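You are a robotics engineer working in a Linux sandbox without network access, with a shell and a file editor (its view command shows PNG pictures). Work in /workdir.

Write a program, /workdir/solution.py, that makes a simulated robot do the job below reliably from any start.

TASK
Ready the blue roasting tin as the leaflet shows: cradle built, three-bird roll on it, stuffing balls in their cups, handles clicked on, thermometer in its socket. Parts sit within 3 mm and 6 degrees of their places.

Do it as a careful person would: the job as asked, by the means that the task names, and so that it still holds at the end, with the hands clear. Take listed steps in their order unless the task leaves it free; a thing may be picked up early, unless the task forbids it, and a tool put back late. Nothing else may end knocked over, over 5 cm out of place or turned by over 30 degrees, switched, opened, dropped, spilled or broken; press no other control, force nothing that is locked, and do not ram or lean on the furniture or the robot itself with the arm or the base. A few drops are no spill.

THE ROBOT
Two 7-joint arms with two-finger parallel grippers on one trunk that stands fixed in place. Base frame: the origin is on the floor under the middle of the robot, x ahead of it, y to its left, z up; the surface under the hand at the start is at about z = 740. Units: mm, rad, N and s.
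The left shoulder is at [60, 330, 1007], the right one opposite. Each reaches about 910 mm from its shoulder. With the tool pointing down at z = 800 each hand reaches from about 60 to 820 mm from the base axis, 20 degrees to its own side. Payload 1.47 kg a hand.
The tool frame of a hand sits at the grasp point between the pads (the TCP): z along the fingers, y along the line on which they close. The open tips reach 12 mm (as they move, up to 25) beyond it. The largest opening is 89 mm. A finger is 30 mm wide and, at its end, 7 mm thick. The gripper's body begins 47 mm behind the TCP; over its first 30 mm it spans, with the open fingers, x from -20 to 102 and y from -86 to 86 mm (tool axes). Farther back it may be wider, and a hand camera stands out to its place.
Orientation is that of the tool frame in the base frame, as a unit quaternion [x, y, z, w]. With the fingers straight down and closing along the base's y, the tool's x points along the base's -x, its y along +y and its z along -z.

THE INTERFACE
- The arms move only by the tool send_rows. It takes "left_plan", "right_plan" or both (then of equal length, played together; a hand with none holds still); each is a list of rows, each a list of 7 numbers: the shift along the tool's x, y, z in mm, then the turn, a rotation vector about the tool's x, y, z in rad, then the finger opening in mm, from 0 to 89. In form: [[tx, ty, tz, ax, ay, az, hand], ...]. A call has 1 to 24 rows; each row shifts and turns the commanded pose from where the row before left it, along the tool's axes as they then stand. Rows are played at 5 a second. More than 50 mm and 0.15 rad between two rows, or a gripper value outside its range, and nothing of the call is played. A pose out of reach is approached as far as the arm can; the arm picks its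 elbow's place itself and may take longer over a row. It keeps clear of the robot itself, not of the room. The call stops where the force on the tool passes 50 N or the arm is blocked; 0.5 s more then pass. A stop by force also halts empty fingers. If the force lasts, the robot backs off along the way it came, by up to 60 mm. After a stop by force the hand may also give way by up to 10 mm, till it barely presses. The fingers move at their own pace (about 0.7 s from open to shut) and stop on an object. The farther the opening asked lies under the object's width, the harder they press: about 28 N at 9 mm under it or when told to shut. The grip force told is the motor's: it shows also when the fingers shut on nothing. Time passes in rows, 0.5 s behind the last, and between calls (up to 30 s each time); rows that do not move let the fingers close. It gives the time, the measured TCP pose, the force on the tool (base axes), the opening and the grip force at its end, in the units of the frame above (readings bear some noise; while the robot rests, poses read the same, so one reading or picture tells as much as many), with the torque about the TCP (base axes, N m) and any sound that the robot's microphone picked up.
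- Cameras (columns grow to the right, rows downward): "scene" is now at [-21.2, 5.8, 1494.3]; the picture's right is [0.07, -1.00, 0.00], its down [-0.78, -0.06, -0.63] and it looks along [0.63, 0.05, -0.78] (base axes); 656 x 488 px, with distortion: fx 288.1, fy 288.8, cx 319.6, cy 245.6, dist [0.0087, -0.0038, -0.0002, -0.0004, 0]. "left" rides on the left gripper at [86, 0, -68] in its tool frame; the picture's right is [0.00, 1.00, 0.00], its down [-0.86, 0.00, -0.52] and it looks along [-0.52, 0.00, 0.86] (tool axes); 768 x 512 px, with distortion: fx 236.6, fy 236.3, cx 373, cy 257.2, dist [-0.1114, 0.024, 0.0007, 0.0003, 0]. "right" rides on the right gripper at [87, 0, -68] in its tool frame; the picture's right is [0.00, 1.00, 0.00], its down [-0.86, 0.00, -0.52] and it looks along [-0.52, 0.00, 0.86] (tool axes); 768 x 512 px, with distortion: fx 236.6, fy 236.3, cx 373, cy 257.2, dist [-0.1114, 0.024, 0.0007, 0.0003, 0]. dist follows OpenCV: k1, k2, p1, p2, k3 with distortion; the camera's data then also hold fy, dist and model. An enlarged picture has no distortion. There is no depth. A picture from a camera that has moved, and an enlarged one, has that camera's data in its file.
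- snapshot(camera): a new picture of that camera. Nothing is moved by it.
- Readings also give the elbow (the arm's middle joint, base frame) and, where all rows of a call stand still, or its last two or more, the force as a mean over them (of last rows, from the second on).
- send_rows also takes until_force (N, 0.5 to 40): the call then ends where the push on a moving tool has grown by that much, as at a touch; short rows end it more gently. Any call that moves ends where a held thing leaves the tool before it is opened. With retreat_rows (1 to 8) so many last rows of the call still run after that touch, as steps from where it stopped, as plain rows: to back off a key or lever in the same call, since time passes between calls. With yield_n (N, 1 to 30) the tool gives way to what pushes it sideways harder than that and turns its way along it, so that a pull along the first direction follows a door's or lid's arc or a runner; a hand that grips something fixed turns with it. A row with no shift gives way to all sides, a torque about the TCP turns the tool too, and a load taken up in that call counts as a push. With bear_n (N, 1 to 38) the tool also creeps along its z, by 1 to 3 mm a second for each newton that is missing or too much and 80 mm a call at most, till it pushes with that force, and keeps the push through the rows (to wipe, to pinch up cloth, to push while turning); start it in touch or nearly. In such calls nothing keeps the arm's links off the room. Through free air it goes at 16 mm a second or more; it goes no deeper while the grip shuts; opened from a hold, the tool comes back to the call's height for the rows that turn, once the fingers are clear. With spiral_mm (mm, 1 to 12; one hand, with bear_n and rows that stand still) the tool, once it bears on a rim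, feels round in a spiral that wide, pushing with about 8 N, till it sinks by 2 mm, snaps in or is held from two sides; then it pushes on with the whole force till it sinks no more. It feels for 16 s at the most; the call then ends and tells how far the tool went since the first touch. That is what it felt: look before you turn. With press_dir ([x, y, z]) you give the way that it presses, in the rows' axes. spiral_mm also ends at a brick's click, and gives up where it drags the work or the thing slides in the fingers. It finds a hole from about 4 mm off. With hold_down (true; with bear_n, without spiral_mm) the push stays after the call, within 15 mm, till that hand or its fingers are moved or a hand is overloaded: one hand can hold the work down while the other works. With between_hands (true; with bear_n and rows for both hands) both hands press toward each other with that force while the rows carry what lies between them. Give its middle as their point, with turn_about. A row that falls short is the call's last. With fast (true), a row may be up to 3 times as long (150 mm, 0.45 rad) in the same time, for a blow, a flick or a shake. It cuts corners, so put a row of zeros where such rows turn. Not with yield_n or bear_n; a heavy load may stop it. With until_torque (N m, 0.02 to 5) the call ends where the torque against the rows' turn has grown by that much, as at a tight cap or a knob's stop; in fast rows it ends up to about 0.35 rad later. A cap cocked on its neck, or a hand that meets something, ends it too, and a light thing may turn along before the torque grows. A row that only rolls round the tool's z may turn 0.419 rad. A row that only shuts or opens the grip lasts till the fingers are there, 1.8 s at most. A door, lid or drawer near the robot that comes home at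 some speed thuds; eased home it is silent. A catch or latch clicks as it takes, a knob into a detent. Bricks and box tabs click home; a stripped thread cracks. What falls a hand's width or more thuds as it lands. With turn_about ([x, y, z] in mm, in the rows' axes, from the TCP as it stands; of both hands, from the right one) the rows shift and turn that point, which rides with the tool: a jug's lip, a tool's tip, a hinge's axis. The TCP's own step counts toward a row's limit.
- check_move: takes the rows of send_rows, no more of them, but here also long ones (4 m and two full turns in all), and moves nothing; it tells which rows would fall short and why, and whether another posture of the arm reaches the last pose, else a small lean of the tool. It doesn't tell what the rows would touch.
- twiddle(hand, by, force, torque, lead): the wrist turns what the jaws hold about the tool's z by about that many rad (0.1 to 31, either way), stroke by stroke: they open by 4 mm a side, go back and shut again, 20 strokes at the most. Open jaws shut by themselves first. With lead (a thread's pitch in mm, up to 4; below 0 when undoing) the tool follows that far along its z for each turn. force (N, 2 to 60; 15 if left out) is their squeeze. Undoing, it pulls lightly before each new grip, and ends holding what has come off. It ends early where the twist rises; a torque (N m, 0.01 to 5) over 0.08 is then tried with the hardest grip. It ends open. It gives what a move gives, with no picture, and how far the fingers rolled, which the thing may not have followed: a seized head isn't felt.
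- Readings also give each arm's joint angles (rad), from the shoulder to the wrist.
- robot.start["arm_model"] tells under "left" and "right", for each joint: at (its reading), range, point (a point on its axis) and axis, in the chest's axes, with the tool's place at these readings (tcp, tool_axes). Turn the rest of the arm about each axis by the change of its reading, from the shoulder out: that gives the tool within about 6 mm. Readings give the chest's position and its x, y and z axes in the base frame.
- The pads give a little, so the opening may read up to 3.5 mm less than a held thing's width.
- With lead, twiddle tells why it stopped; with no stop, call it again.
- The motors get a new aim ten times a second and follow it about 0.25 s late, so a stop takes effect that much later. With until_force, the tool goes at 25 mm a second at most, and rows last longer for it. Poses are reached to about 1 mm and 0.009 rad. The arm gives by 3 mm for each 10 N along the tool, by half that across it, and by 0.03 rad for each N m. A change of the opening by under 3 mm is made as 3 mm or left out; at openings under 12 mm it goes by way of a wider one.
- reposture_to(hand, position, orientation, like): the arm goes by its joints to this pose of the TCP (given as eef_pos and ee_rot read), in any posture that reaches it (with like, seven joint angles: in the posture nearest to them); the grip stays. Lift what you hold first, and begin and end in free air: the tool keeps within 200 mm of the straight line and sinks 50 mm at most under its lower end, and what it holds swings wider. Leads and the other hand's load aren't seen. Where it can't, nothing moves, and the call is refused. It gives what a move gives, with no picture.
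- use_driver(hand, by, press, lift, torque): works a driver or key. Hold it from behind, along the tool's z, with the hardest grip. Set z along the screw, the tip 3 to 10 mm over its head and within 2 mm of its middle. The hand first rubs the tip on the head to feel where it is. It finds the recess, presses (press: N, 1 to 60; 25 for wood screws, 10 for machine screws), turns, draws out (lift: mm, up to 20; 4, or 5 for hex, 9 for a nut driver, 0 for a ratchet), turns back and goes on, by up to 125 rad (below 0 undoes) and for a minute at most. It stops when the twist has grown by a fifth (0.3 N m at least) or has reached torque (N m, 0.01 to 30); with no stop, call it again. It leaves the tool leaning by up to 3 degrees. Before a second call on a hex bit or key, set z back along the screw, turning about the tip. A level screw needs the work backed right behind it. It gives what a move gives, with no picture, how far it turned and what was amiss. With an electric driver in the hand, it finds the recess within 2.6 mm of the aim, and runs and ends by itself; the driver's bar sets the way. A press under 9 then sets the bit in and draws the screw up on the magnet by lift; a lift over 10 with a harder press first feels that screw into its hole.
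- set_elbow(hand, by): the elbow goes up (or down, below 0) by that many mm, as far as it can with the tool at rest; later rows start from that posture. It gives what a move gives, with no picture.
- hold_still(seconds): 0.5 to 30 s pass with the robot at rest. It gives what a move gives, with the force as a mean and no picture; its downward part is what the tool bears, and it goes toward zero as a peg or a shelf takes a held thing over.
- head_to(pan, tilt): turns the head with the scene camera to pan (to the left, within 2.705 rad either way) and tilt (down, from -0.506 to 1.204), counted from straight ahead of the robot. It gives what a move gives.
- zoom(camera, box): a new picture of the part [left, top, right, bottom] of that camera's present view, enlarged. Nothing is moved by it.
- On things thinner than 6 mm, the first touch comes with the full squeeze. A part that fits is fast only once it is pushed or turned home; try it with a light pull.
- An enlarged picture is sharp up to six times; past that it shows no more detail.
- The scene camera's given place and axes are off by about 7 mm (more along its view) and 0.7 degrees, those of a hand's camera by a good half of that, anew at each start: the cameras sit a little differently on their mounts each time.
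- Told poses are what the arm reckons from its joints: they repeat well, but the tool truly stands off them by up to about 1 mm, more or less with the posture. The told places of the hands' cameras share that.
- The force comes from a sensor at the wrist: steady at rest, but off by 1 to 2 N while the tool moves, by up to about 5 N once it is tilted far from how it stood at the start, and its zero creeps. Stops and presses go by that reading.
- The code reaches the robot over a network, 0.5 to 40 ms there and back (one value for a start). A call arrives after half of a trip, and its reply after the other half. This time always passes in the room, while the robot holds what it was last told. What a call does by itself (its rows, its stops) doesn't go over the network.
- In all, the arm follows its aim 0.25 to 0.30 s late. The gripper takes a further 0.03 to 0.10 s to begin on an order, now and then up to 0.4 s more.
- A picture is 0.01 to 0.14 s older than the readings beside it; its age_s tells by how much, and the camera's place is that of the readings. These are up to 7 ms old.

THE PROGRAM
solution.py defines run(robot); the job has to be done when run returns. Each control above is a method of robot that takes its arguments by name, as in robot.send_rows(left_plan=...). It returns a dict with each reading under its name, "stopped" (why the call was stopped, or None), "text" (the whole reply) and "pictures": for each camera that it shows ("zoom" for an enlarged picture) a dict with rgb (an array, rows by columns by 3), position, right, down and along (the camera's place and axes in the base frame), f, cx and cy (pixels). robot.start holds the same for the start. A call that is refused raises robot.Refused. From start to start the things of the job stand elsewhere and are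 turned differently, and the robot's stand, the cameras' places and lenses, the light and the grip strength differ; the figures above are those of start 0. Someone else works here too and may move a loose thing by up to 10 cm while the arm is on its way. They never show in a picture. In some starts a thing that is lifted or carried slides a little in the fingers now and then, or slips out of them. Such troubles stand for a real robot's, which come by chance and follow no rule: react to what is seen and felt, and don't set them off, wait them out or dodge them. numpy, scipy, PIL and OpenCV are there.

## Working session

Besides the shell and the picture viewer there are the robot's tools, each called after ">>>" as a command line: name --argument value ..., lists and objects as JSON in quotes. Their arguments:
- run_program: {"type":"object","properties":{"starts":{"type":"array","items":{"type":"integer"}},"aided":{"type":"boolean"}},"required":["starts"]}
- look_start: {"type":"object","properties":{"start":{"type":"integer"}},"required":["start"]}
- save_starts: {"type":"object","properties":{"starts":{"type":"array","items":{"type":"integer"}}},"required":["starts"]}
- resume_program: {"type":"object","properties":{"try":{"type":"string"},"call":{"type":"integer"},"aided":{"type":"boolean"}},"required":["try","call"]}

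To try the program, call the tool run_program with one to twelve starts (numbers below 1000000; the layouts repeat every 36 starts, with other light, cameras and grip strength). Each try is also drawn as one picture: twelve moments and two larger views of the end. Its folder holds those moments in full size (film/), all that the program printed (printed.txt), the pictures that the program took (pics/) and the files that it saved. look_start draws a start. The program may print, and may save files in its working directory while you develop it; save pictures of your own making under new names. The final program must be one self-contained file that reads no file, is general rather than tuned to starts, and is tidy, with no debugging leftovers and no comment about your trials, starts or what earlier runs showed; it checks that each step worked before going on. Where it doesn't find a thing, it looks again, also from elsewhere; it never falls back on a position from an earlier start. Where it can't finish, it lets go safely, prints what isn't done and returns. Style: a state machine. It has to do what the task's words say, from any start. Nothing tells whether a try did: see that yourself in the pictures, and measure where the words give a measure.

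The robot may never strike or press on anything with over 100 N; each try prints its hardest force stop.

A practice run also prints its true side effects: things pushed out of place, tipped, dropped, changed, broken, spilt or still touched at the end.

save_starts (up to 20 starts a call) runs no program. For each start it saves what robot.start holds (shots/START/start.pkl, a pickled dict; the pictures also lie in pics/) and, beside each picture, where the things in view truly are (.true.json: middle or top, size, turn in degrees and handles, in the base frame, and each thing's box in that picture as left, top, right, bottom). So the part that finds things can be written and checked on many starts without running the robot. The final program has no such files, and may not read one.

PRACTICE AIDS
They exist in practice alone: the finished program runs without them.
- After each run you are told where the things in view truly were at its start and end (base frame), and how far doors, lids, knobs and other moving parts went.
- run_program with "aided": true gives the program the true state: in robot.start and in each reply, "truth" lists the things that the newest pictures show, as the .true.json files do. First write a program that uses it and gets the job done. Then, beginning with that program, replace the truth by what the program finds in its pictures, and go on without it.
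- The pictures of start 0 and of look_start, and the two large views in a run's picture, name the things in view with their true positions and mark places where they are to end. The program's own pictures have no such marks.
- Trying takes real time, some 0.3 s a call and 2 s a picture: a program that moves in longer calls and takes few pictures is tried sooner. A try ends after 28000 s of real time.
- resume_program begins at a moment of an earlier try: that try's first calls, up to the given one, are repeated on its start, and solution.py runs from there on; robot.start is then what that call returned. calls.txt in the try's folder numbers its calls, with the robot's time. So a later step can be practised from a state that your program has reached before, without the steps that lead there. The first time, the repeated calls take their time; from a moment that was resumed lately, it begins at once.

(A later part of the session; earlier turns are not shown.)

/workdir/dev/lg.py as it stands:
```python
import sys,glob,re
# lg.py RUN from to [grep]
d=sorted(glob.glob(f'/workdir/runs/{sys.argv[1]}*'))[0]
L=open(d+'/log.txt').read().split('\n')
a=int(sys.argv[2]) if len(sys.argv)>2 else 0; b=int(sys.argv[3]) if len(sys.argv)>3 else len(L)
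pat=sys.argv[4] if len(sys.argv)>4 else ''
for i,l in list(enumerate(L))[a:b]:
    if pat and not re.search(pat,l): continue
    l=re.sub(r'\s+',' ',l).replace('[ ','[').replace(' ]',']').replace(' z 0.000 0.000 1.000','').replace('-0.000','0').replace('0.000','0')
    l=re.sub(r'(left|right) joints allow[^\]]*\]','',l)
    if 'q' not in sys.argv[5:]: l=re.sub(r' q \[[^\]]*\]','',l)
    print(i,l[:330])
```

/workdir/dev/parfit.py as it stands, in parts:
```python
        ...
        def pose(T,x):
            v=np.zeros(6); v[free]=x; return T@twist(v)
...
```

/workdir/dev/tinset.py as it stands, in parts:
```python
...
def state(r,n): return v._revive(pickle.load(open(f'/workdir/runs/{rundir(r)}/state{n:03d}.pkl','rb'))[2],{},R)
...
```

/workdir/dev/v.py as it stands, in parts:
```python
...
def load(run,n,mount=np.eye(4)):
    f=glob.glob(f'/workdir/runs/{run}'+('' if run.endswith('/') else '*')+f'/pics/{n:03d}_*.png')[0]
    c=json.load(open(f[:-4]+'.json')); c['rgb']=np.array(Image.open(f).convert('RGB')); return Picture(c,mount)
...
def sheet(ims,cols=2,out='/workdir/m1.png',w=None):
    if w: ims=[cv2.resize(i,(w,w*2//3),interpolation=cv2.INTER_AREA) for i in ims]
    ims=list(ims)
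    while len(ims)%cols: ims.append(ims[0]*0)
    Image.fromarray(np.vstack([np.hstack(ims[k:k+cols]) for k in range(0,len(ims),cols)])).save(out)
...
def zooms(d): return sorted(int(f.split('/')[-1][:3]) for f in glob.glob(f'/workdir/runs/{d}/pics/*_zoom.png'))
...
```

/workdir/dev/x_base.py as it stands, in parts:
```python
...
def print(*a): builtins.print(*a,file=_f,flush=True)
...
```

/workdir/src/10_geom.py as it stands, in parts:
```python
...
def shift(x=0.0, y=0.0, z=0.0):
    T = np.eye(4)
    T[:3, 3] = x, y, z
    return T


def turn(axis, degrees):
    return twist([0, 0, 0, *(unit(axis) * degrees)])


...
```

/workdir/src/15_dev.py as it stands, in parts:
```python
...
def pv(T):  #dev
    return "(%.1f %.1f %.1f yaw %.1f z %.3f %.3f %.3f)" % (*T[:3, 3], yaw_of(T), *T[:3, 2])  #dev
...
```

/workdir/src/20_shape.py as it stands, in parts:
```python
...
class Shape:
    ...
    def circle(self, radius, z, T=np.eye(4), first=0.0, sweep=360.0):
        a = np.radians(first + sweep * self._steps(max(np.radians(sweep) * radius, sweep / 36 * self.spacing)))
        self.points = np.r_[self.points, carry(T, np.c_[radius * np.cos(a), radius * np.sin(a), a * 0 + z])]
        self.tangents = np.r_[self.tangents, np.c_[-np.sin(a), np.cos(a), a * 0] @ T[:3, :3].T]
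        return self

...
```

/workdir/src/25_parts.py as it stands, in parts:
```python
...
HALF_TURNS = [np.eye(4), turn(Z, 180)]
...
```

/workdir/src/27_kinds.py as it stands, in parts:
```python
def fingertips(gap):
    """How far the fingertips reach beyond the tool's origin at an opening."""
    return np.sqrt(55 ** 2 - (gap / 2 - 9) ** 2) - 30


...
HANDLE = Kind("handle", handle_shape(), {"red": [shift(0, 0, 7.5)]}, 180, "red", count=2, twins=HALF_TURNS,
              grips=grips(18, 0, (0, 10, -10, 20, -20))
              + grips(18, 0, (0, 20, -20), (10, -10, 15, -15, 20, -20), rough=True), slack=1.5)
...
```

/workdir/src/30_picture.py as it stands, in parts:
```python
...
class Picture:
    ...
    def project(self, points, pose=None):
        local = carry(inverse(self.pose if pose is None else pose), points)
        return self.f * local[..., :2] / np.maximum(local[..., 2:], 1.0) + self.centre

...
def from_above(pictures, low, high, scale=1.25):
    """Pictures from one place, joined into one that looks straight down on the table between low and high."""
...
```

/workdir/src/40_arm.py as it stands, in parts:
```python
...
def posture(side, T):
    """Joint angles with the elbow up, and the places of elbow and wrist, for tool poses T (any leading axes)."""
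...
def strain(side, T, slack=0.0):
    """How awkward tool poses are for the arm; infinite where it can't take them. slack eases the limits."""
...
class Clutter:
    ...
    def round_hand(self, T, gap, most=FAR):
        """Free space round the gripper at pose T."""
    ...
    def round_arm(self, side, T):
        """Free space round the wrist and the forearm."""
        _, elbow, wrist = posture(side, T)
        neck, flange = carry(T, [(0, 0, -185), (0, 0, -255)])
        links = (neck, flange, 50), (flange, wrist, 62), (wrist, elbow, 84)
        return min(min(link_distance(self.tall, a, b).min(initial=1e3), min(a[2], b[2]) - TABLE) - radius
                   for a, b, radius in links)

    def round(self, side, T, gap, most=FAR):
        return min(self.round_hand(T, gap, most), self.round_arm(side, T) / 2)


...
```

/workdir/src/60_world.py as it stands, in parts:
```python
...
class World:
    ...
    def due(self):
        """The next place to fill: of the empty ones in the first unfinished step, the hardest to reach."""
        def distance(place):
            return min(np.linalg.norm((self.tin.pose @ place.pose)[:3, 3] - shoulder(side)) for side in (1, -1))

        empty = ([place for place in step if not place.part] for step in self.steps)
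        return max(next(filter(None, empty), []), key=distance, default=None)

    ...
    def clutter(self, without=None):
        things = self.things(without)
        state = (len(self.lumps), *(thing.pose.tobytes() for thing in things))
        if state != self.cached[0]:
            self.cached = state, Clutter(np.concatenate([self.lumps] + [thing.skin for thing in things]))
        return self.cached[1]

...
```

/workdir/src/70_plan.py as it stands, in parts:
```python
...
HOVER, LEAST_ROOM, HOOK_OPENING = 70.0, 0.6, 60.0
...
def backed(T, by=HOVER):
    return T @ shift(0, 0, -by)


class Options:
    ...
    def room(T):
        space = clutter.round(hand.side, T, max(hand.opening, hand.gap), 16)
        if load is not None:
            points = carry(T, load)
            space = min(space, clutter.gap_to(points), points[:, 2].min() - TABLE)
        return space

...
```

View /workdir/m1.png

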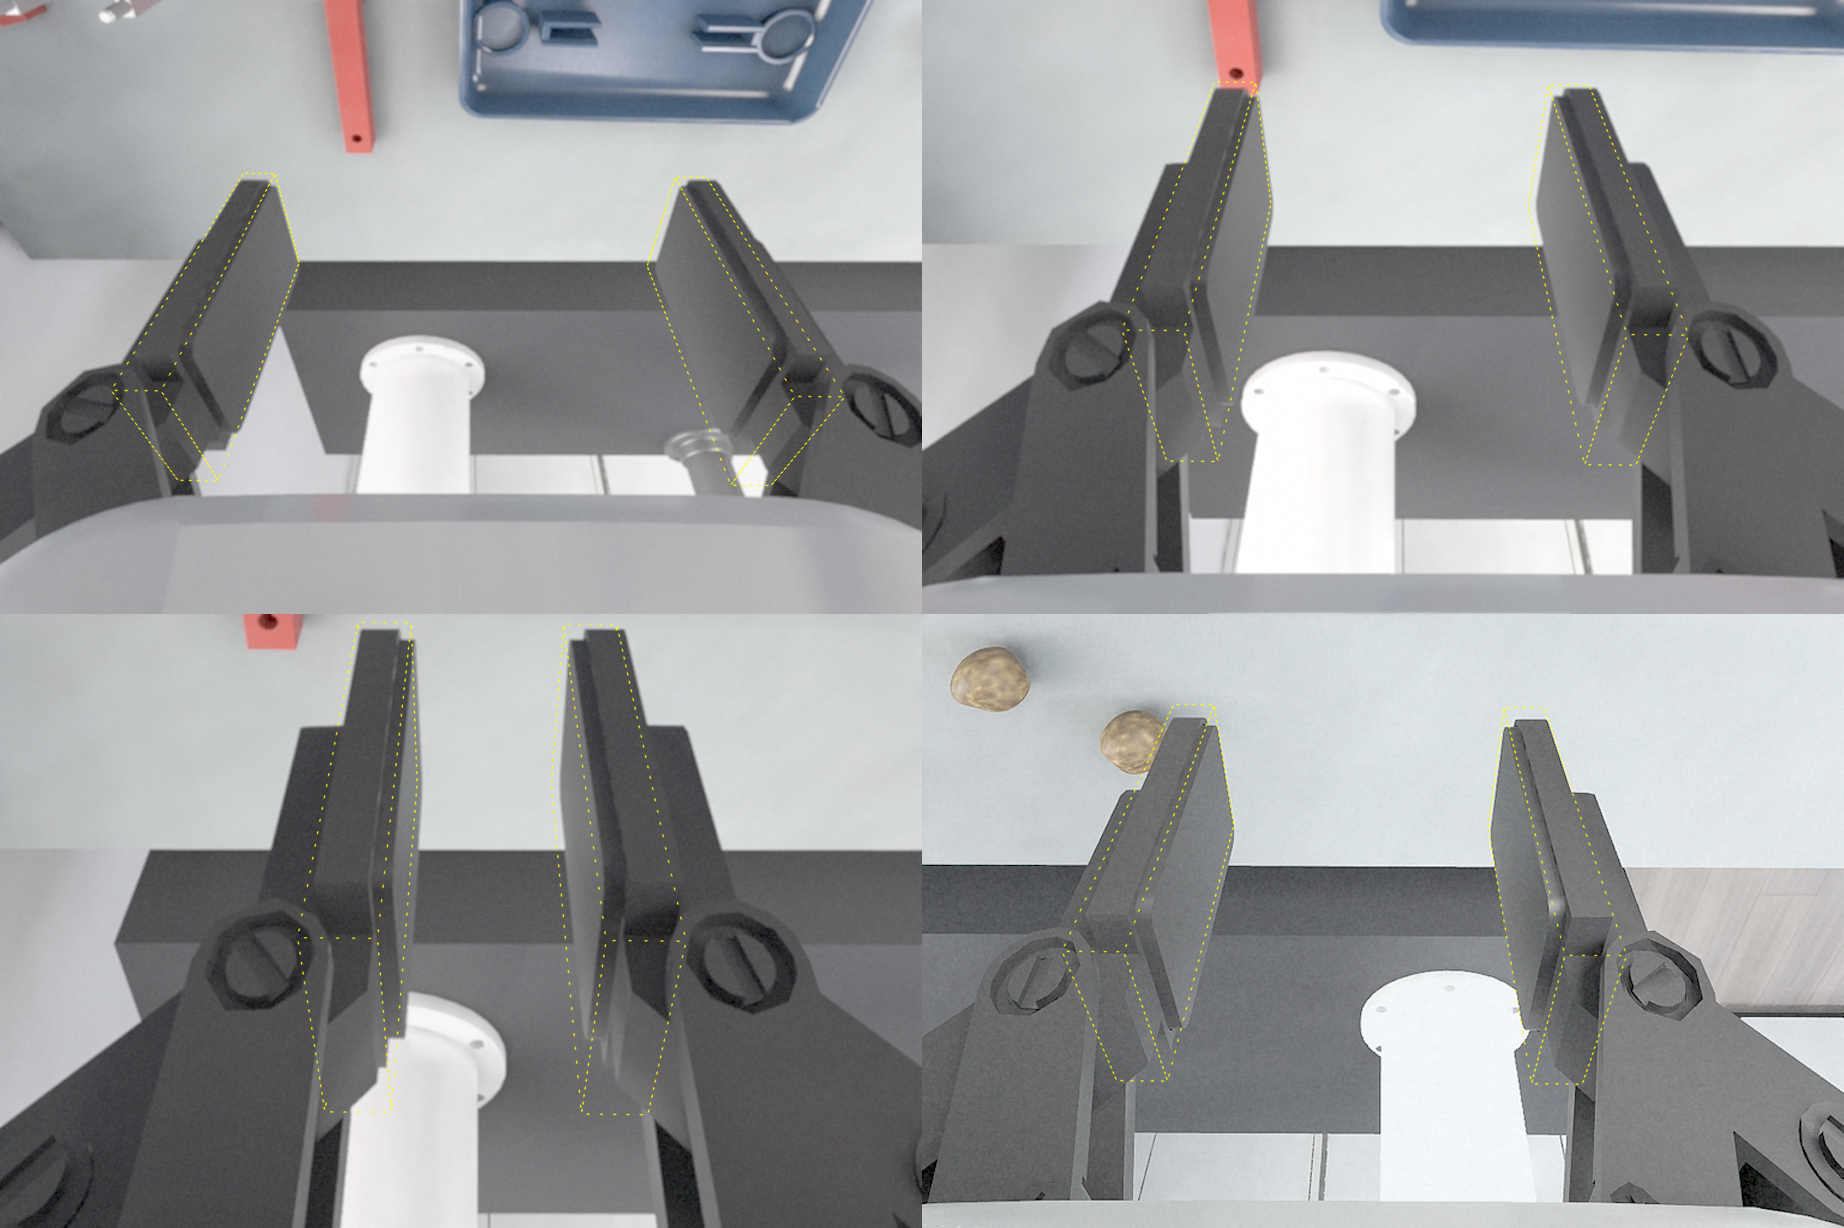

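```bash
cd /workdir && python3 dev/lg.py 024_start11 0 60 '' | cut -c1-190 | head -42; python3 dev/lg.py 024_start2 8 50 '' | cut -c1-190 | grep -v "^[0-9]* play"
```

```text
0  l t 0.0 [257.4 547.8 1111.3] e 0 F [0. 0. 0.] M [0. 0. 0.] gap 88.7 0.0 
1  r t 0.0 [423.3 -187.3 1073.] e 0 F [0. 0. 0.] M [0. 0. 0.] gap 88.7 0.2 
2 == START
3  l t 3.6 [230. 360.3 1200.5] e [27.77 -187.44 -89.2 -0.18 -0.18 -180.] F [0.3 0.2 0.1] M [-0.02 0.04 0.] gap 88.7 0.0 
4  r t 6.5 [259.9 -449.9 1169.9] e [163.4 -262.6 -96.9 0.36 0.36 180.] F [-0.1 0. -0.2] M [0. 0. 0.] gap 88.7 0.1 
5  zoom 0 [368, 288, 594, 456]
6  zoom 1 [214, 274, 418, 426]
7  zoom 2 [89, 261, 278, 401]
8  zoom 3 [383, 213, 513, 309]
9  zoom 4 [273, 205, 393, 295]
10  zoom 5 [169, 190, 300, 288]
11 room (299.2 588.3 740.0 yaw 0.0) 0.74 leaflet (937.3 154.5 740.0 yaw 0.4) 0.74
12 tin blue [0.54]
13 tin (693.3 121.3 740.0 yaw -89.5)
14 == CALIBRATE
15  l t 11.6 [479.8 279.6 939.8] e [249.8 80.4 260.2 0.11 -0.34 -0.11] F [-0.1 0.1 0.2] M [-0.01 -0.02 0.01] gap 88.7 0.1 
16 play 10 {}
17  l t 14.2 [679.5 126.7 942.] e [-0.03 -0.1 0.76 0.13 0.09 -0.29] F [0. 0.2 0.1] M [-0.04 0. 0.01] gap 88.7 0.1 
18  zoom 6 [105, 0, 604, 332]
19  fit tin (664.7 106.9 746.4 yaw -89.7 z -0.007 0 1.000) moved [14.2 -28.68 6.39 0.42 -0. -0.21] proof 0.86
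20 play 14 {}
21  l t 17.9 [712.6 152.1 877.5] e [-0.09 -0.02 0.52 0.05 -0.1 0.05] F [-0.1 -0.1 0.2] M [0.01 -0.01 0.] gap 88.7 0.1 
22  zoom 7 [25, 0, 645, 412]
23  fit tin (673.3 109.4 745.5 yaw -89.6 z 0.014 -0.001 1.000) moved [11.72 -20.1 5.47 -0.8 0.09 -0.16] proof 0.63
24 play 23 {}
25  l t 23.5 [691.7 85.5 877.3] e [-0.53 0.22 0.72 0.07 -0.25 -0.24] F [0.1 0.1 0.3] M [-0.01 0.01 0.] gap 88.7 0.0 
26  zoom 8 [64, 0, 660, 397]
27  fit tin (696.3 105.9 723.5 yaw -90.5 z -0.001 -0.004 1.000) moved [15.43 2.85 -16.54 0.07 0.25 -1.04] proof 0.17
28 SETBACK the tin isn't where it was
29 == RECOVER
30 checkpoint 0 call 15
31 play 9 {'until_force': 15}
32  l t 26.2 [691.7 84.5 916.7] e [0.46 0.17 1.32 0.07 -0.25 -0.24] F [-0.1 0.1 0.] M [-0.02 -0.02 -0.01] gap 88.7 0.0 
33 == START
34  l t 28.8 [229.7 359.6 1199.5] e [-248.11 476.96 -281.48 0.36 -0.19 -93.47] F [0.3 0. 0.] M [0.01 0.05 0.] gap 88.7 0.0 
35  zoom 9 [368, 288, 594, 456]
36  zoom 10 [214, 274, 418, 426]
37  zoom 11 [89, 261, 278, 401]
38  zoom 12 [383, 213, 513, 309]
39  zoom 13 [273, 205, 393, 295]
40  zoom 14 [169, 190, 300, 288]
41 room (299.2 587.9 740.0 yaw 0.0) 0.74 leaflet (937.4 154.4 740.0 yaw 0.4) 0.74
8  zoom 3 [397, 135, 562, 258]
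9  zoom 4 [252, 126, 409, 243]
10  zoom 5 [113, 109, 286, 238]
11 room (184.1 520.5 740.0 yaw 0.0) 0.69 leaflet (795.6 89.2 740.0 yaw -0.6) 0.85
12 tin blue [0.76]
13 tin (574.9 61.9 740.0 yaw -90.6)
14 == CALIBRATE
15  l t 11.6 [480. 279.8 939.7] e [250. 80.2 260.3 0.11 -0.23 -0.] F [0.1 0.2 -0.1] M [-0.03 0.01 0.01] gap 88.9 0.0 
17  l t 14.5 [626.1 33.8 912.7] e [0.36 0.42 -0.19 -0.05 -0.22 0.15] F [0.2 0.1 0.1] M [-0.01 0.03 0.] gap 88.9 0.1 
18  zoom 6 [97, 40, 616, 387]
19  fit tin (566.1 55.9 742.0 yaw -89.8 z -0.002 0.002 1.000) moved [6.11 -8.8 1.99 0.13 -0.14 0.78] proof 0.67
21  l t 18.2 [601.2 88.8 878.5] e [0.15 0.3 -0.28 0.09 -0.21 0.21] F [0.1 -0.1 0.] M [0.02 0. 0.] gap 88.9 0.0 
22  zoom 7 [42, 0, 660, 411]
23  fit tin (568.5 59.8 742.2 yaw -89.9 z -0.006 -0.002 1.000) moved [2.15 -6.43 2.19 0.36 0.1 0.66] proof 0.7
25  l t 23.7 [566. 25. 877.7] e [0.57 -0.17 0.52 0.05 -0.25 -0.16] F [0.3 0.2 0.] M [-0.04 0.04 0.] gap 88.9 0.1 
26  zoom 8 [34, 0, 640, 403]
27  fit tin (562.6 57.9 743.0 yaw -89.8 z 0.003 -0.001 1.000) moved [4.17 -12.26 2.97 -0.16 0.06 0.76] proof 0.68
29  l t 31.4 [348.6 -31.8 799.] e [0.75 1. -0.22 -0.09 -0.16 -0.] F [1. 1.1 0.6] M [-0.12 0.16 -0.11] gap 88.9 0.0 
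31  l t 33.5 [485.4 107.6 860.3] e [-0.23 -0.07 0.22 0.04 -0.18 -0.08] F [0.3 0.8 0.6] M [-0.09 0.06 -0.06] gap 88.9 0.2 
32  zoom 9 [55, 0, 689, 422]
33  fit tin (565.2 57.4 744.2 yaw -90.0 z 0.002 0.006 1.000) moved [4.63 -9.73 4.22 -0.09 -0.36 0.58] proof 0.71
34 mount left [-0.48 -0.55 3.1 -0.33 -0.44 0.04] (565.4 59.6 740.5 yaw -90.1 z -0.002 -0.003 1.000) [np.float64(0.672138946802681), np.float64(0.702599375399029), np.float64(0.68357841236801
35 SETBACK there is no clear way for the arm
36 == RECOVER
37 checkpoint 0 call 18
39  l t 38.9 [485.9 107.6 900.6] e [0.31 -0.3 0.19 0.03 -0.05 0.06] F [0.8 0.8 0.3] M [-0.08 0.11 -0.09] gap 88.9 0.0 
40 == START
41  l t 41.7 [229.6 360. 1199.9] e [-147.86 -105.83 -430.96 7.3 -29.23 -26.59] F [0.4 0.2 0.3] M [-0.02 0.06 0.] gap 88.9 0.1 
42  zoom 10 [382, 234, 634, 421]
43  zoom 11 [193, 220, 429, 395]
44  zoom 12 [28, 203, 260, 375]
45  zoom 13 [397, 135, 562, 258]
46  zoom 14 [252, 126, 409, 243]
47  zoom 15 [113, 109, 286, 238]
48 room (184.3 520.5 740.0 yaw 0.0) 0.69 leaflet (795.6 89.2 740.0 yaw -0.6) 0.85
49  in view tin (565.4 59.6 740.0 yaw -90.1) 0.69
```

```bash
cd /workdir && cat > /tmp/h1.py <<'EOF'
import sys; sys.path.insert(0,'/workdir/dev')
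from tinset import *
ims=[]
for r in sys.argv[1:]:
    n=len(glob.glob(f'/workdir/runs/{r}/state*.pkl'))-2
    job=state(r,n); w=job.world
    print(r,[ (t.kind.name,pv(t.pose)) for t in w.loose+list(w.racks.values())], pv(w.due().pose))
    z=zooms(r); p=from_above([load(r+'/',k,job.scene.mount) for k in z[-6:]],(200,-60),(900,620),1.2)
    im=p.rgb.copy()
    for u,vv in p.project(w.lumps).astype(int): cv2.circle(im,(u,vv),1,(255,255,0),-1)
    ims.append(im)
sheet(ims,2)
EOF
python3 /tmp/h1.py 024_start2 024_start12; python3 dev/lg.py 024_start2 1250 1400 '^move' | cut -c1-200;  python3 dev/lg.py 024_start12 1200 1400 '^move' | cut -c1-200
```

```text
024_start2 [('handle', '(368.8 466.6 747.5 yaw 171.9 z 0.000 0.000 1.000)'), ('thermometer', '(593.0 -125.8 759.4 yaw 82.5 z 0.070 0.998 0.000)'), ('rack', '(506.5 278.1 740.0 yaw 94.1 z 0.000 0.000 1.000)'), ('rack', '(676.0 361.4 740.0 yaw 94.6 z 0.000 0.000 1.000)')] (-95.0 0.0 86.7 yaw 90.0 z 0.000 0.000 1.000)
024_start12 [('handle', '(382.2 471.7 747.5 yaw 13.6 z 0.000 0.000 1.000)'), ('thermometer', '(695.0 8.6 759.4 yaw -90.0 z -0.024 -1.000 0.000)'), ('rack', '(503.0 277.8 740.0 yaw 103.7 z 0.000 0.000 1.000)'), ('rack', '(671.8 375.1 740.0 yaw 81.7 z 0.000 0.000 1.000)')] (-95.0 0.0 86.7 yaw 90.0 z 0.000 0.000 1.000)
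1284 move left handle (426.7 391.6 771.0 yaw -15.0 z 0.088 0.330 -0.940) -> (335.7 132.6 771.0 yaw -30.0 z 0.171 0.296 -0.940) False
1354 move left handle (341.2 138.5 776.0 yaw -29.9 z 0 0 -1.000) -> (565.7 -36.0 851.7 yaw 0.1 z 0 0 -1.000) True
1245 move left handle (501.9 383.1 771.0 yaw -17.2 z -0.327 0.101 -0.940) -> (554.6 -36.0 850.2 yaw 179.5 z 0.342 -0.003 -0.940) True
1317 move left handle (339.8 139.8 774.9 yaw -29.8 z 0.001 0.001 -1.000) -> (563.9 -34.4 851.7 yaw -0.7 z 0 0 -1.000) True
```

View /workdir/m1.png

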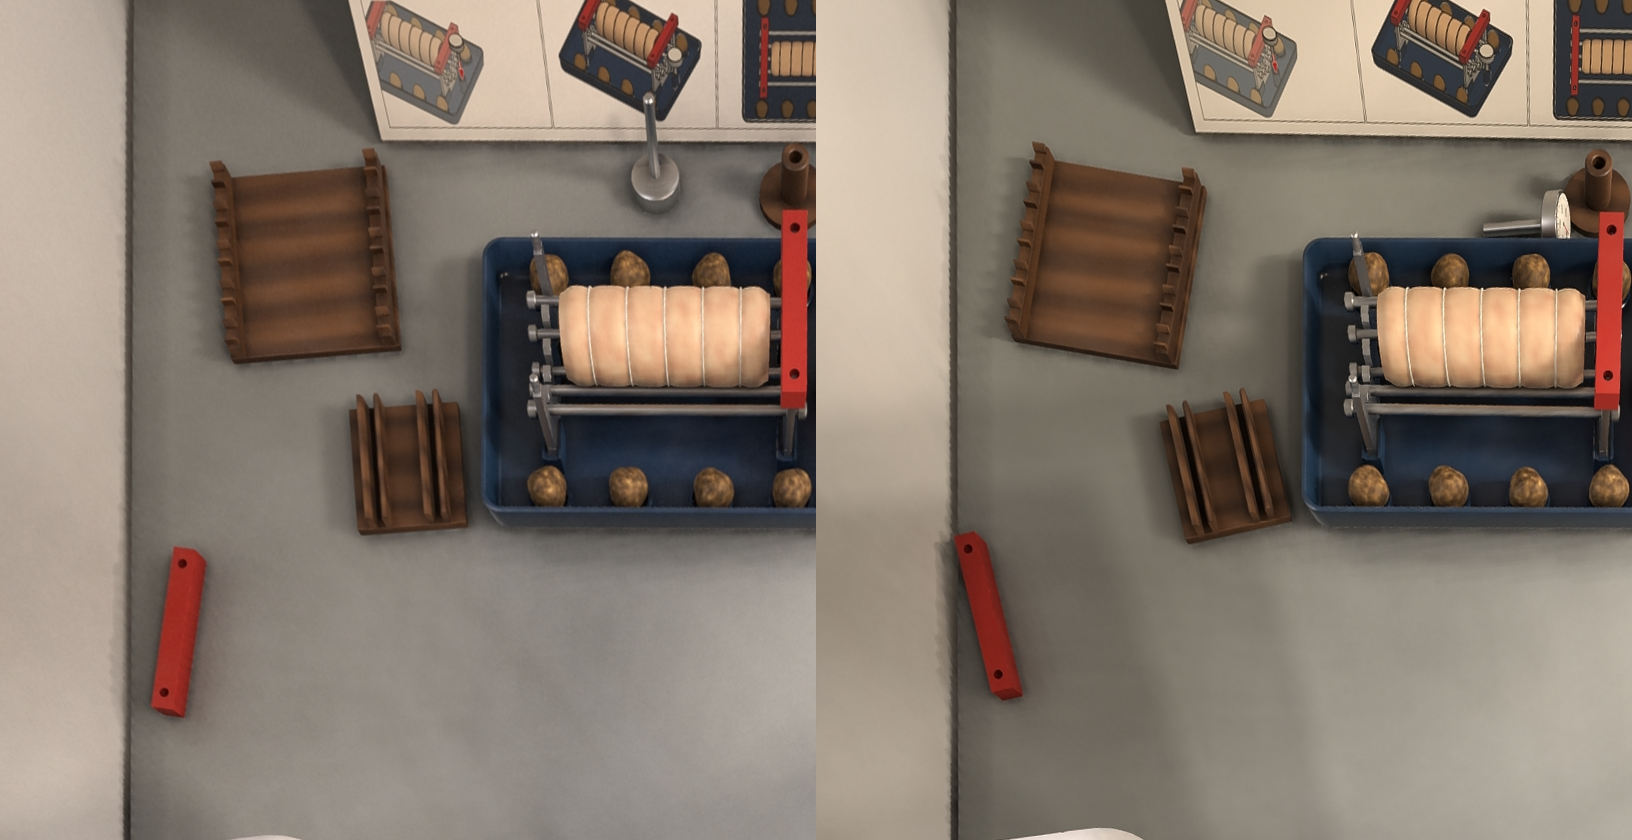

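```bash
cd /workdir && cat > /tmp/h2.py <<'EOF'
import sys; sys.path.insert(0,'/workdir/dev')
from tinset import *
for r in sys.argv[1:]:
    n=len(glob.glob(f'/workdir/runs/{r}/state*.pkl'))-2
    job=state(r,n); w=job.world; thing=[t for t in w.loose if t.kind is HANDLE][0]; clutter=w.clutter(thing); hand=[h for h in job.hands if h.side>0][0]
    print(pv(w.room.pose))
    for lean,twin,flip in itertools.product((15,25,35,42,49),HALF_TURNS,HALF_TURNS):
        toward = thing.pose @ twin @ turn(Z, 90)
        if toward[1,0]>0: continue
        pick = (toward @ shift(-12 - 9.5 * np.tan(np.radians(lean)), 0, -2) @ turn(X, 180) @ turn(Y, -lean) @ shift(-15, 0, -fingertips(HOOK_OPENING)) @ flip)
        slides = [shift(*toward[:3, 0] * by) for by in np.linspace(0, 75, 5)]
        poses = [slide @ T for slide in slides[::2] for T in (pick, backed(pick))]
        print(lean,int(flip[0,0]),strain(1,np.array(poses)),np.array([clutter.round_hand(T,60) for T in poses]).round(0),np.array([clutter.round_arm(1,T) for T in poses]).round(0),posture(1,pick)[0])
EOF
python3 /tmp/h2.py 024_start2 024_start12; ls shots/2/pics; python3 -c "
import json;d=json.load(open('/workdir/shots/2/pics/000_scene.true.json'));print(str(d)[:300])"
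```

```text
(178.1 515.7 740.0 yaw 0.0 z 0.000 0.000 1.000)
15 1 [1.23 0.44 1.14 0.3  1.03 0.28] [ -4. -22.  11.  -5.  11.  24.] [-68. -19. -47.  14. -18.  42.] [-0.47  0.02  0.    2.74 -0.76  0.31 -1.45]
15 -1 [1.26 0.42 1.19 0.3  1.1  0.3 ] [ -6. -22. -10.  -5.  11.  -2.] [-68. -19. -47.  14. -18.  42.] [-0.47  0.02  0.    2.74 -0.76  0.31  1.69]
25 1 [1.05 0.4  0.9  0.34 0.73 0.32] [ 5. -3. 11. 22. 11. 30.] [-59.  12. -29.  37.   5.  65.] [-0.4   0.02  0.    2.73 -1.19  0.4  -0.98]
25 -1 [1.68 0.46 1.64 0.49 1.59 0.66] [-6. -9. -1. -4. 11.  6.] [-59.  12. -29.  37.   5.  65.] [-0.4   0.02  0.    2.73 -1.19  0.4   2.16]
35 1 [0.61 0.4  0.46 0.37 0.42 0.34] [ 7. 22. 11. 30. 11. 30.] [-34.  31.   1.  63.  37.  95.] [-0.27  0.04  0.    2.73 -1.41  0.56 -0.68]
35 -1 [1.91 1.14 1.83 1.23 1.85 1.34] [-10.  -4.  11.   3.  11.  30.] [-34.  31.   1.  63.  37.  95.] [-0.27  0.04  0.    2.73 -1.41  0.56  2.47]
42 1 [0.5  0.42 0.46 0.38 0.42 0.35] [ 6. 30.  6. 30.  6. 30.] [-11.  50.  26.  85.  63. 104.] [-0.17  0.07  0.    2.73 -1.48  0.69 -0.52]
42 -1 [2.15 1.6  2.15 1.65 2.15 1.72] [-3. -5. 11. 23. 11. 30.] [-11.  50.  26.  85.  63. 104.] [-0.17  0.07  0.    2.73 -1.48  0.69  2.62]
49 1 [0.49 0.42 0.46 0.38 0.41 0.34] [-23.  30. -23.  30. -23.  30.] [ 15.  73.  52. 109.  87. 119.] [-0.07  0.13  0.    2.72 -1.52  0.83 -0.39]
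49 -1 [2.43 1.99  inf 2.    inf 2.03] [ 5. 16. 11. 30. 11. 30.] [ 15.  73.  52. 109.  87. 119.] [-0.07  0.13  0.    2.72 -1.52  0.83  2.75]
(181.3 508.7 740.0 yaw 0.0 z 0.000 0.000 1.000)
15 1 [0.75 0.26 0.64 0.24 0.53 0.23] [ -9. -24.  11. -11.  11.  10.] [-62. -26. -48.   1. -21.  36.] [-0.42  0.06  0.    2.66 -0.62  0.45 -1.18]
15 -1 [0.96 0.31 1.03 0.35 1.08 0.54] [ -6. -24.  -8. -11.   2.  -3.] [-62. -26. -48.   1. -21.  36.] [-0.42  0.06  0.    2.66 -0.62  0.45  1.96]
25 1 [0.42 0.3  0.33 0.28 0.3  0.26] [ -1. -10.  11.   9.  11.  30.] [-55.   4. -26.  38.   6.  64.] [-0.32  0.08  0.    2.63 -0.88  0.58 -0.86]
25 -1 [1.32 0.86 1.34 1.   1.42 1.12] [ -4. -10.  -9.  -5.  11.  -7.] [-55.   4. -26.  38.   6.  64.] [-0.32  0.08  0.    2.63 -0.88  0.58  2.28]
35 1 [0.37 0.32 0.34 0.29 0.31 0.27] [-1. 11. 11. 30.  6. 30.] [-32.  34.   3.  63.  38.  95.] [-0.2   0.14  0.    2.59 -1.02  0.74 -0.64]
35 -1 [1.75 1.41 1.79 1.49 1.82 1.56] [-9. -5.  1. -7. 11. 21.] [-32.  34.   3.  63.  38.  95.] [-0.2   0.14  0.    2.59 -1.02  0.74  2.5 ]
42 1 [0.38 0.32 0.35 0.3  0.32 0.27] [-1. 30.  6. 30.  2. 30.] [-10.  51.  26.  84.  61. 117.] [-0.12  0.19  0.    2.56 -1.08  0.86 -0.53]
42 -1 [2.01 1.71 2.02 1.75 2.02 1.79] [-9. -4. 11. 12. 11. 30.] [-10.  51.  26.  84.  61. 117.] [-0.12  0.19  0.    2.56 -1.08  0.86  2.61]
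49 1 [0.38 0.32 0.35 0.3  0.32 0.28] [-23.  30. -23.  14. -23.  17.] [ 14.  72.  49. 107.  83.  97.] [-0.04  0.26  0.    2.52 -1.11  0.98 -0.44]
49 -1 [2.21 1.95 2.2  1.97 2.19 1.98] [-1.  7. 11. 30. 11. 30.] [ 14.  72.  49. 107.  83.  97.] [-0.04  0.26  0.    2.52 -1.11  0.98  2.71]
000_left.json
000_left.png
000_left.true.json
000_right.json
000_right.png
000_right.true.json
000_scene.json
000_scene.png
000_scene.true.json
{'time_s': 0.0, 'things': [{'name': 'blue roasting tin', 'centre': [565.0, 60.0, 758.0], 'size': [300.0, 220.0, 36.0], 'yaw': -90.0, 'tilt': 0, 'foot_top_z': [740.0, 776.0], 'box': [265, 183, 384, 261]}, {'name': 'cradle frame', 'centre': [505.0, 301.0, 791.0], 'size': [6.0, 116.0, 87.0], 'yaw': -86
```

```bash
cd /workdir && grep -c "== DRAG" runs/02*/log.txt | grep -v ":0"; grep -H "found thermometer\|^thermometer corners\|in view thermometer" runs/024*/log.txt | awk -F: '{if (c[$1]++<3) print}' | cut -c6-150; cat > /tmp/h3.py <<'EOF'
import sys; sys.path.insert(0,'/workdir/dev')
from tinset import *
ims=[]
for s in (0,1,2,4,6,7,8,9,10,11,12,13):
    r=f'024_start{s}'; z=zooms(r); ps=[load(r+'/',k) for k in z[:6]]
    n=len(glob.glob(f'/workdir/runs/{r}/state*.pkl'))
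    job=state(r,0); x,y=job.world.room.pose[:2,3]
    p=from_above(ps,(x+420,y-680),(x+660,y-280),1.1); ims.append(p.rgb[:260,:430].copy()); cv2.putText(ims[-1],str(s),(5,250),0,0.8,(255,255,255),2)
sheet(ims,4)
EOF
python3 /tmp/h3.py
```

```text
runs/023_start3/log.txt:2
runs/023_start5/log.txt:2
runs/024_start10/log.txt:2
runs/024_start13/log.txt:2
024_start0/log.txt:  in view thermometer (834.3 -39.4 808.0 yaw 0.0 z 0.000 0.000 1.000) 0.19
024_start0/log.txt:thermometer corners [0.42, 0.32, 0.3, 0.29, 0.25]
024_start0/log.txt:  found thermometer (828.0 98.3 759.4 yaw 90.0 z -0.001 1.000 0.000)
024_start1/log.txt:  in view thermometer (735.0 63.0 808.0 yaw 0.0 z 0.000 0.000 1.000) 0.22
024_start1/log.txt:thermometer corners [0.46, 0.36, 0.28, 0.28, 0.22]
024_start1/log.txt:  found thermometer (934.9 -362.2 760.8 yaw -105.0 z -0.241 -0.934 0.264)
024_start10/log.txt:  in view thermometer (733.5 12.4 808.0 yaw 0.0 z 0.000 0.000 1.000) 0.23
024_start10/log.txt:thermometer corners [0.64, 0.29, 0.34, 0.22, 0.32]
024_start10/log.txt:  found thermometer (694.4 254.4 760.2 yaw 172.5 z -0.958 0.114 0.264)
024_start12/log.txt:  in view thermometer (729.5 -30.2 808.0 yaw 0.0 z 0.000 0.000 1.000) 0.24
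024_start12/log.txt:thermometer corners [0.47, 0.38, 0.38, 0.3, 0.33]
024_start12/log.txt:  found thermometer (695.0 8.6 759.4 yaw -90.0 z -0.024 -1.000 0.000)
024_start13/log.txt:  in view thermometer (726.5 -10.7 808.0 yaw 0.0 z 0.000 0.000 1.000) 0.14
024_start13/log.txt:thermometer corners [0.67, 0.35, 0.25, 0.17, 0.27]
024_start13/log.txt:  found thermometer (726.0 -54.4 760.9 yaw 82.5 z 0.060 0.963 0.263)
024_start2/log.txt:  in view thermometer (734.2 -40.3 808.0 yaw 0.0 z 0.000 0.000 1.000) 0.26
024_start2/log.txt:thermometer corners [0.53, 0.44, 0.38, 0.22, 0.3]
024_start2/log.txt:  found thermometer (593.0 -125.8 759.4 yaw 82.5 z 0.070 0.998 0.000)
024_start4/log.txt:  in view thermometer (739.2 -42.8 808.0 yaw 0.0 z 0.000 0.000 1.000) 0.26
024_start4/log.txt:thermometer corners [0.48, 0.51, 0.34, 0.38, 0.37]
024_start4/log.txt:  found thermometer (723.6 166.5 759.4 yaw 97.5 z -0.203 0.979 0.000)
024_start6/log.txt:  in view thermometer (784.8 8.4 808.0 yaw 0.0 z 0.000 0.000 1.000) 0.22
024_start6/log.txt:thermometer corners [0.24, 0.21, 0.16, 0.16, 0.16]
024_start6/log.txt:  in view thermometer (784.8 8.4 808.0 yaw 0.0 z 0.000 0.000 1.000) 0.23
024_start7/log.txt:  in view thermometer (785.4 110.8 808.0 yaw 0.0 z 0.000 0.000 1.000) 0.22
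024_start7/log.txt:thermometer corners [0.42, 0.33, 0.24, 0.27, 0.27]
024_start7/log.txt:  found thermometer (762.1 224.4 759.4 yaw -75.0 z 0.213 -0.977 0.000)
024_start8/log.txt:  in view thermometer (786.2 -38.7 808.0 yaw 0.0 z 0.000 0.000 1.000) 0.78
024_start8/log.txt:  in view thermometer (786.2 -38.7 808.0 yaw 0.0 z 0.000 0.000 1.000) 0.78
024_start9/log.txt:  in view thermometer (785.2 -41.2 808.0 yaw 0.0 z 0.000 0.000 1.000) 0.24
024_start9/log.txt:thermometer corners [0.55, 0.25, 0.28, 0.25, 0.22]
024_start9/log.txt:  found thermometer (835.5 -189.7 759.4 yaw 105.0 z -0.318 0.948 0.000)
```

View /workdir/m1.png

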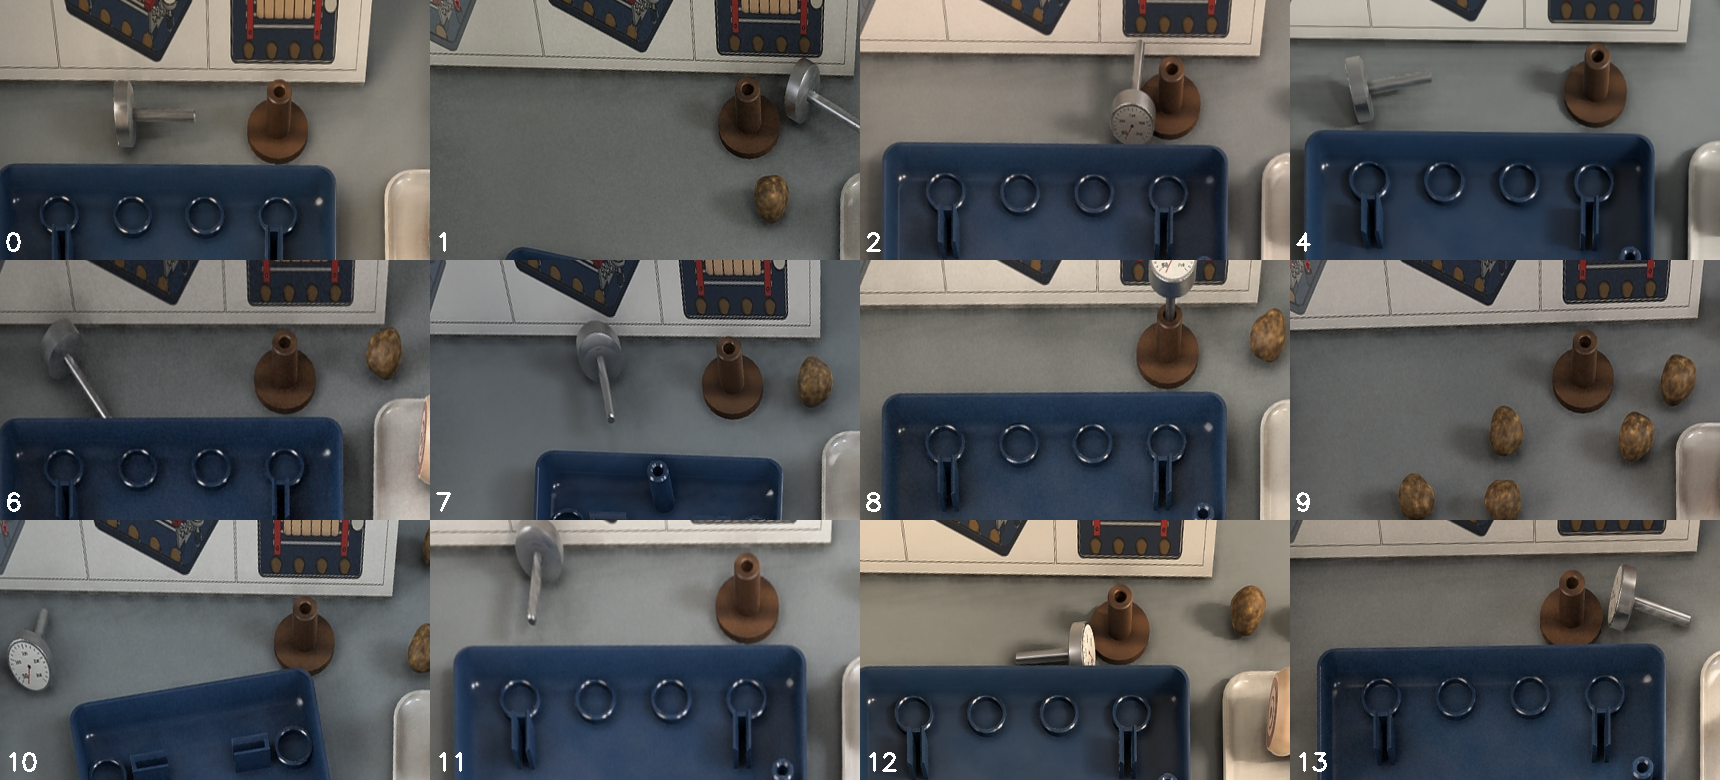

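```bash
cd /workdir && n=$(grep -n "SETBACK the ball has" runs/024_start7/log.txt | cut -d: -f1); python3 dev/lg.py 024_start7 $((n-22)) $((n+4)) '' | grep -v "^[0-9]* play" | cut -c1-170; echo; grep -A12 "^== GRASP" runs/024*/log.txt | grep -B1 "held \[" | grep " gap 2[0-9]\.\| gap 3[0-2]\." | sed 's/.*start\([0-9]*\).*gap \([0-9.]*\) \([0-9.]*\) .*/\1:\2\/\3/' | tr '\n' ' '
```

```text
1482  r t 801.5 [811.9 -153.9 807.] e [0.68 0.34 0.01 0.05 0.22 -0.05] F [-0.4 0.1 -0.7] M [-0.01 -0.09 -0.01] gap 42.4 0.0 
1483  zoom 184 [233, 196, 485, 363]
1484  fit ball (825.2 -149.3 755.9 yaw 0.0) moved [-0.32 0.12 0. 0. 0. 0.] proof 1.0
1486  r t 804.4 [819.1 -150.9 776.5] e [-0.45 0.76 -0.53 0.05 0.22 -0.05] F [-0.1 0.6 -0.5] M [-0.06 -0.04 -0.01] gap 42.0 0.0 
1488  r t 805.5 [819.5 -152. 777.] e [0.73 0.85 -0.98 0.05 0.22 -0.05] F [0. 0.4 -0.4] M [-0.06 -0.02 -0.01] gap 29.2 4.6 
1489 held [-0.74 -0.85 0.98 -0.05 -0.22 0.05]
1490 == LIFT
1492  r t 807.3 [820.2 -151.7 826.4] e [0.54 -0. 0.12 0.05 0.22 -0.05] F [-0.2 0.3 -0.5] M [-0.03 -0.05 -0.01] gap 29.2 4.2 
1493 == CARRY
1494 checkpoint 77 call 524
1496  r t 813.0 [481.2 222.1 900.2] e [0.09 -0.47 -0.08 -0.07 -0.03 0.2] F [-0.1 0.4 -0.7] M [-0.06 -0.05 -0.02] gap 29.2 4.0 
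1498  r t 815.5 [444.8 263.3 830.3] e [0.05 -0.1 0.39 -0.09 0.35 0.06] F [-0.3 0.6 -0.4] M [-0.07 -0.06 -0.01] gap 29.2 4.1 
1499  r t 817.1 [444.8 263.4 830.7] e [-0.02 -0.22 -0. 0.11 -0.13 0.05] F [-0.2 0.6 -0.6] M [-0.07 -0.04 -0.02] gap 28.3 3.4 
1500  zoom 185 [43, 0, 702, 439]
1501  fit tin (547.1 174.8 739.7 yaw -1.4) moved [-0.24 -0.48 -0.33 -0.01 0. -0.1] proof 0.74
1502 SETBACK the ball has slipped out of the fingers
1503 == RECOVER
1504 checkpoint 78 call 528
1505  zoom 186 [71, 0, 745, 449]

0:29.6/3.4 0:29.2/3.3 0:29.2/3.0 10:30.7/4.9 10:29.6/3.2 10:30.4/4.1 10:30.7/4.7 10:30.4/4.4 10:30.4/3.4 10:30.1/4.2 10:29.1/2.0 10:20.0/28.0 12:30.0/4.7 12:29.6/2.2 12:30.4/3.6 12:30.4/4.5 12:29.6/4.5 12:30.0/4.3 12:30.8/4.9 12:30.0/4.2 12:20.0/28.6 13:30.4/5.9 13:30.4/5.5 13:30.4/6.0 13:29.5/3.4 13:30.8/5.1 13:30.4/4.6 13:29.5/6.2 13:30.4/4.9 13:20.0/27.7 2:29.9/5.0 2:30.4/7.6 2:29.9/4.7 2:29.9/3.5 2:30.4/7.2 2:29.6/9.7 2:29.6/3.1 2:29.9/4.6 2:20.0/27.5 4:30.8/5.4 4:30.4/4.4 4:30.8/3.9 4:30.8/4.6 4:30.8/4.4 4:30.8/4.6 4:30.8/4.8 4:30.4/4.2 4:20.0/25.2 6:29.5/4.2 6:30.8/5.9 6:30.0/4.2 6:30.4/3.6 6:30.0/4.9 6:30.0/3.0 6:29.5/3.2 6:30.0/3.5 6:29.5/2.4 7:30.4/6.2 7:30.4/5.1 7:30.4/4.1 7:30.4/6.8 7:30.4/6.3 7:30.4/4.3 7:30.4/7.0 7:29.2/4.6 8:30.8/5.3 8:29.7/3.5 8:29.7/3.8 8:30.8/5.2 8:30.4/4.5 8:29.9/4.3 8:29.7/3.0 8:29.7/3.4 
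```

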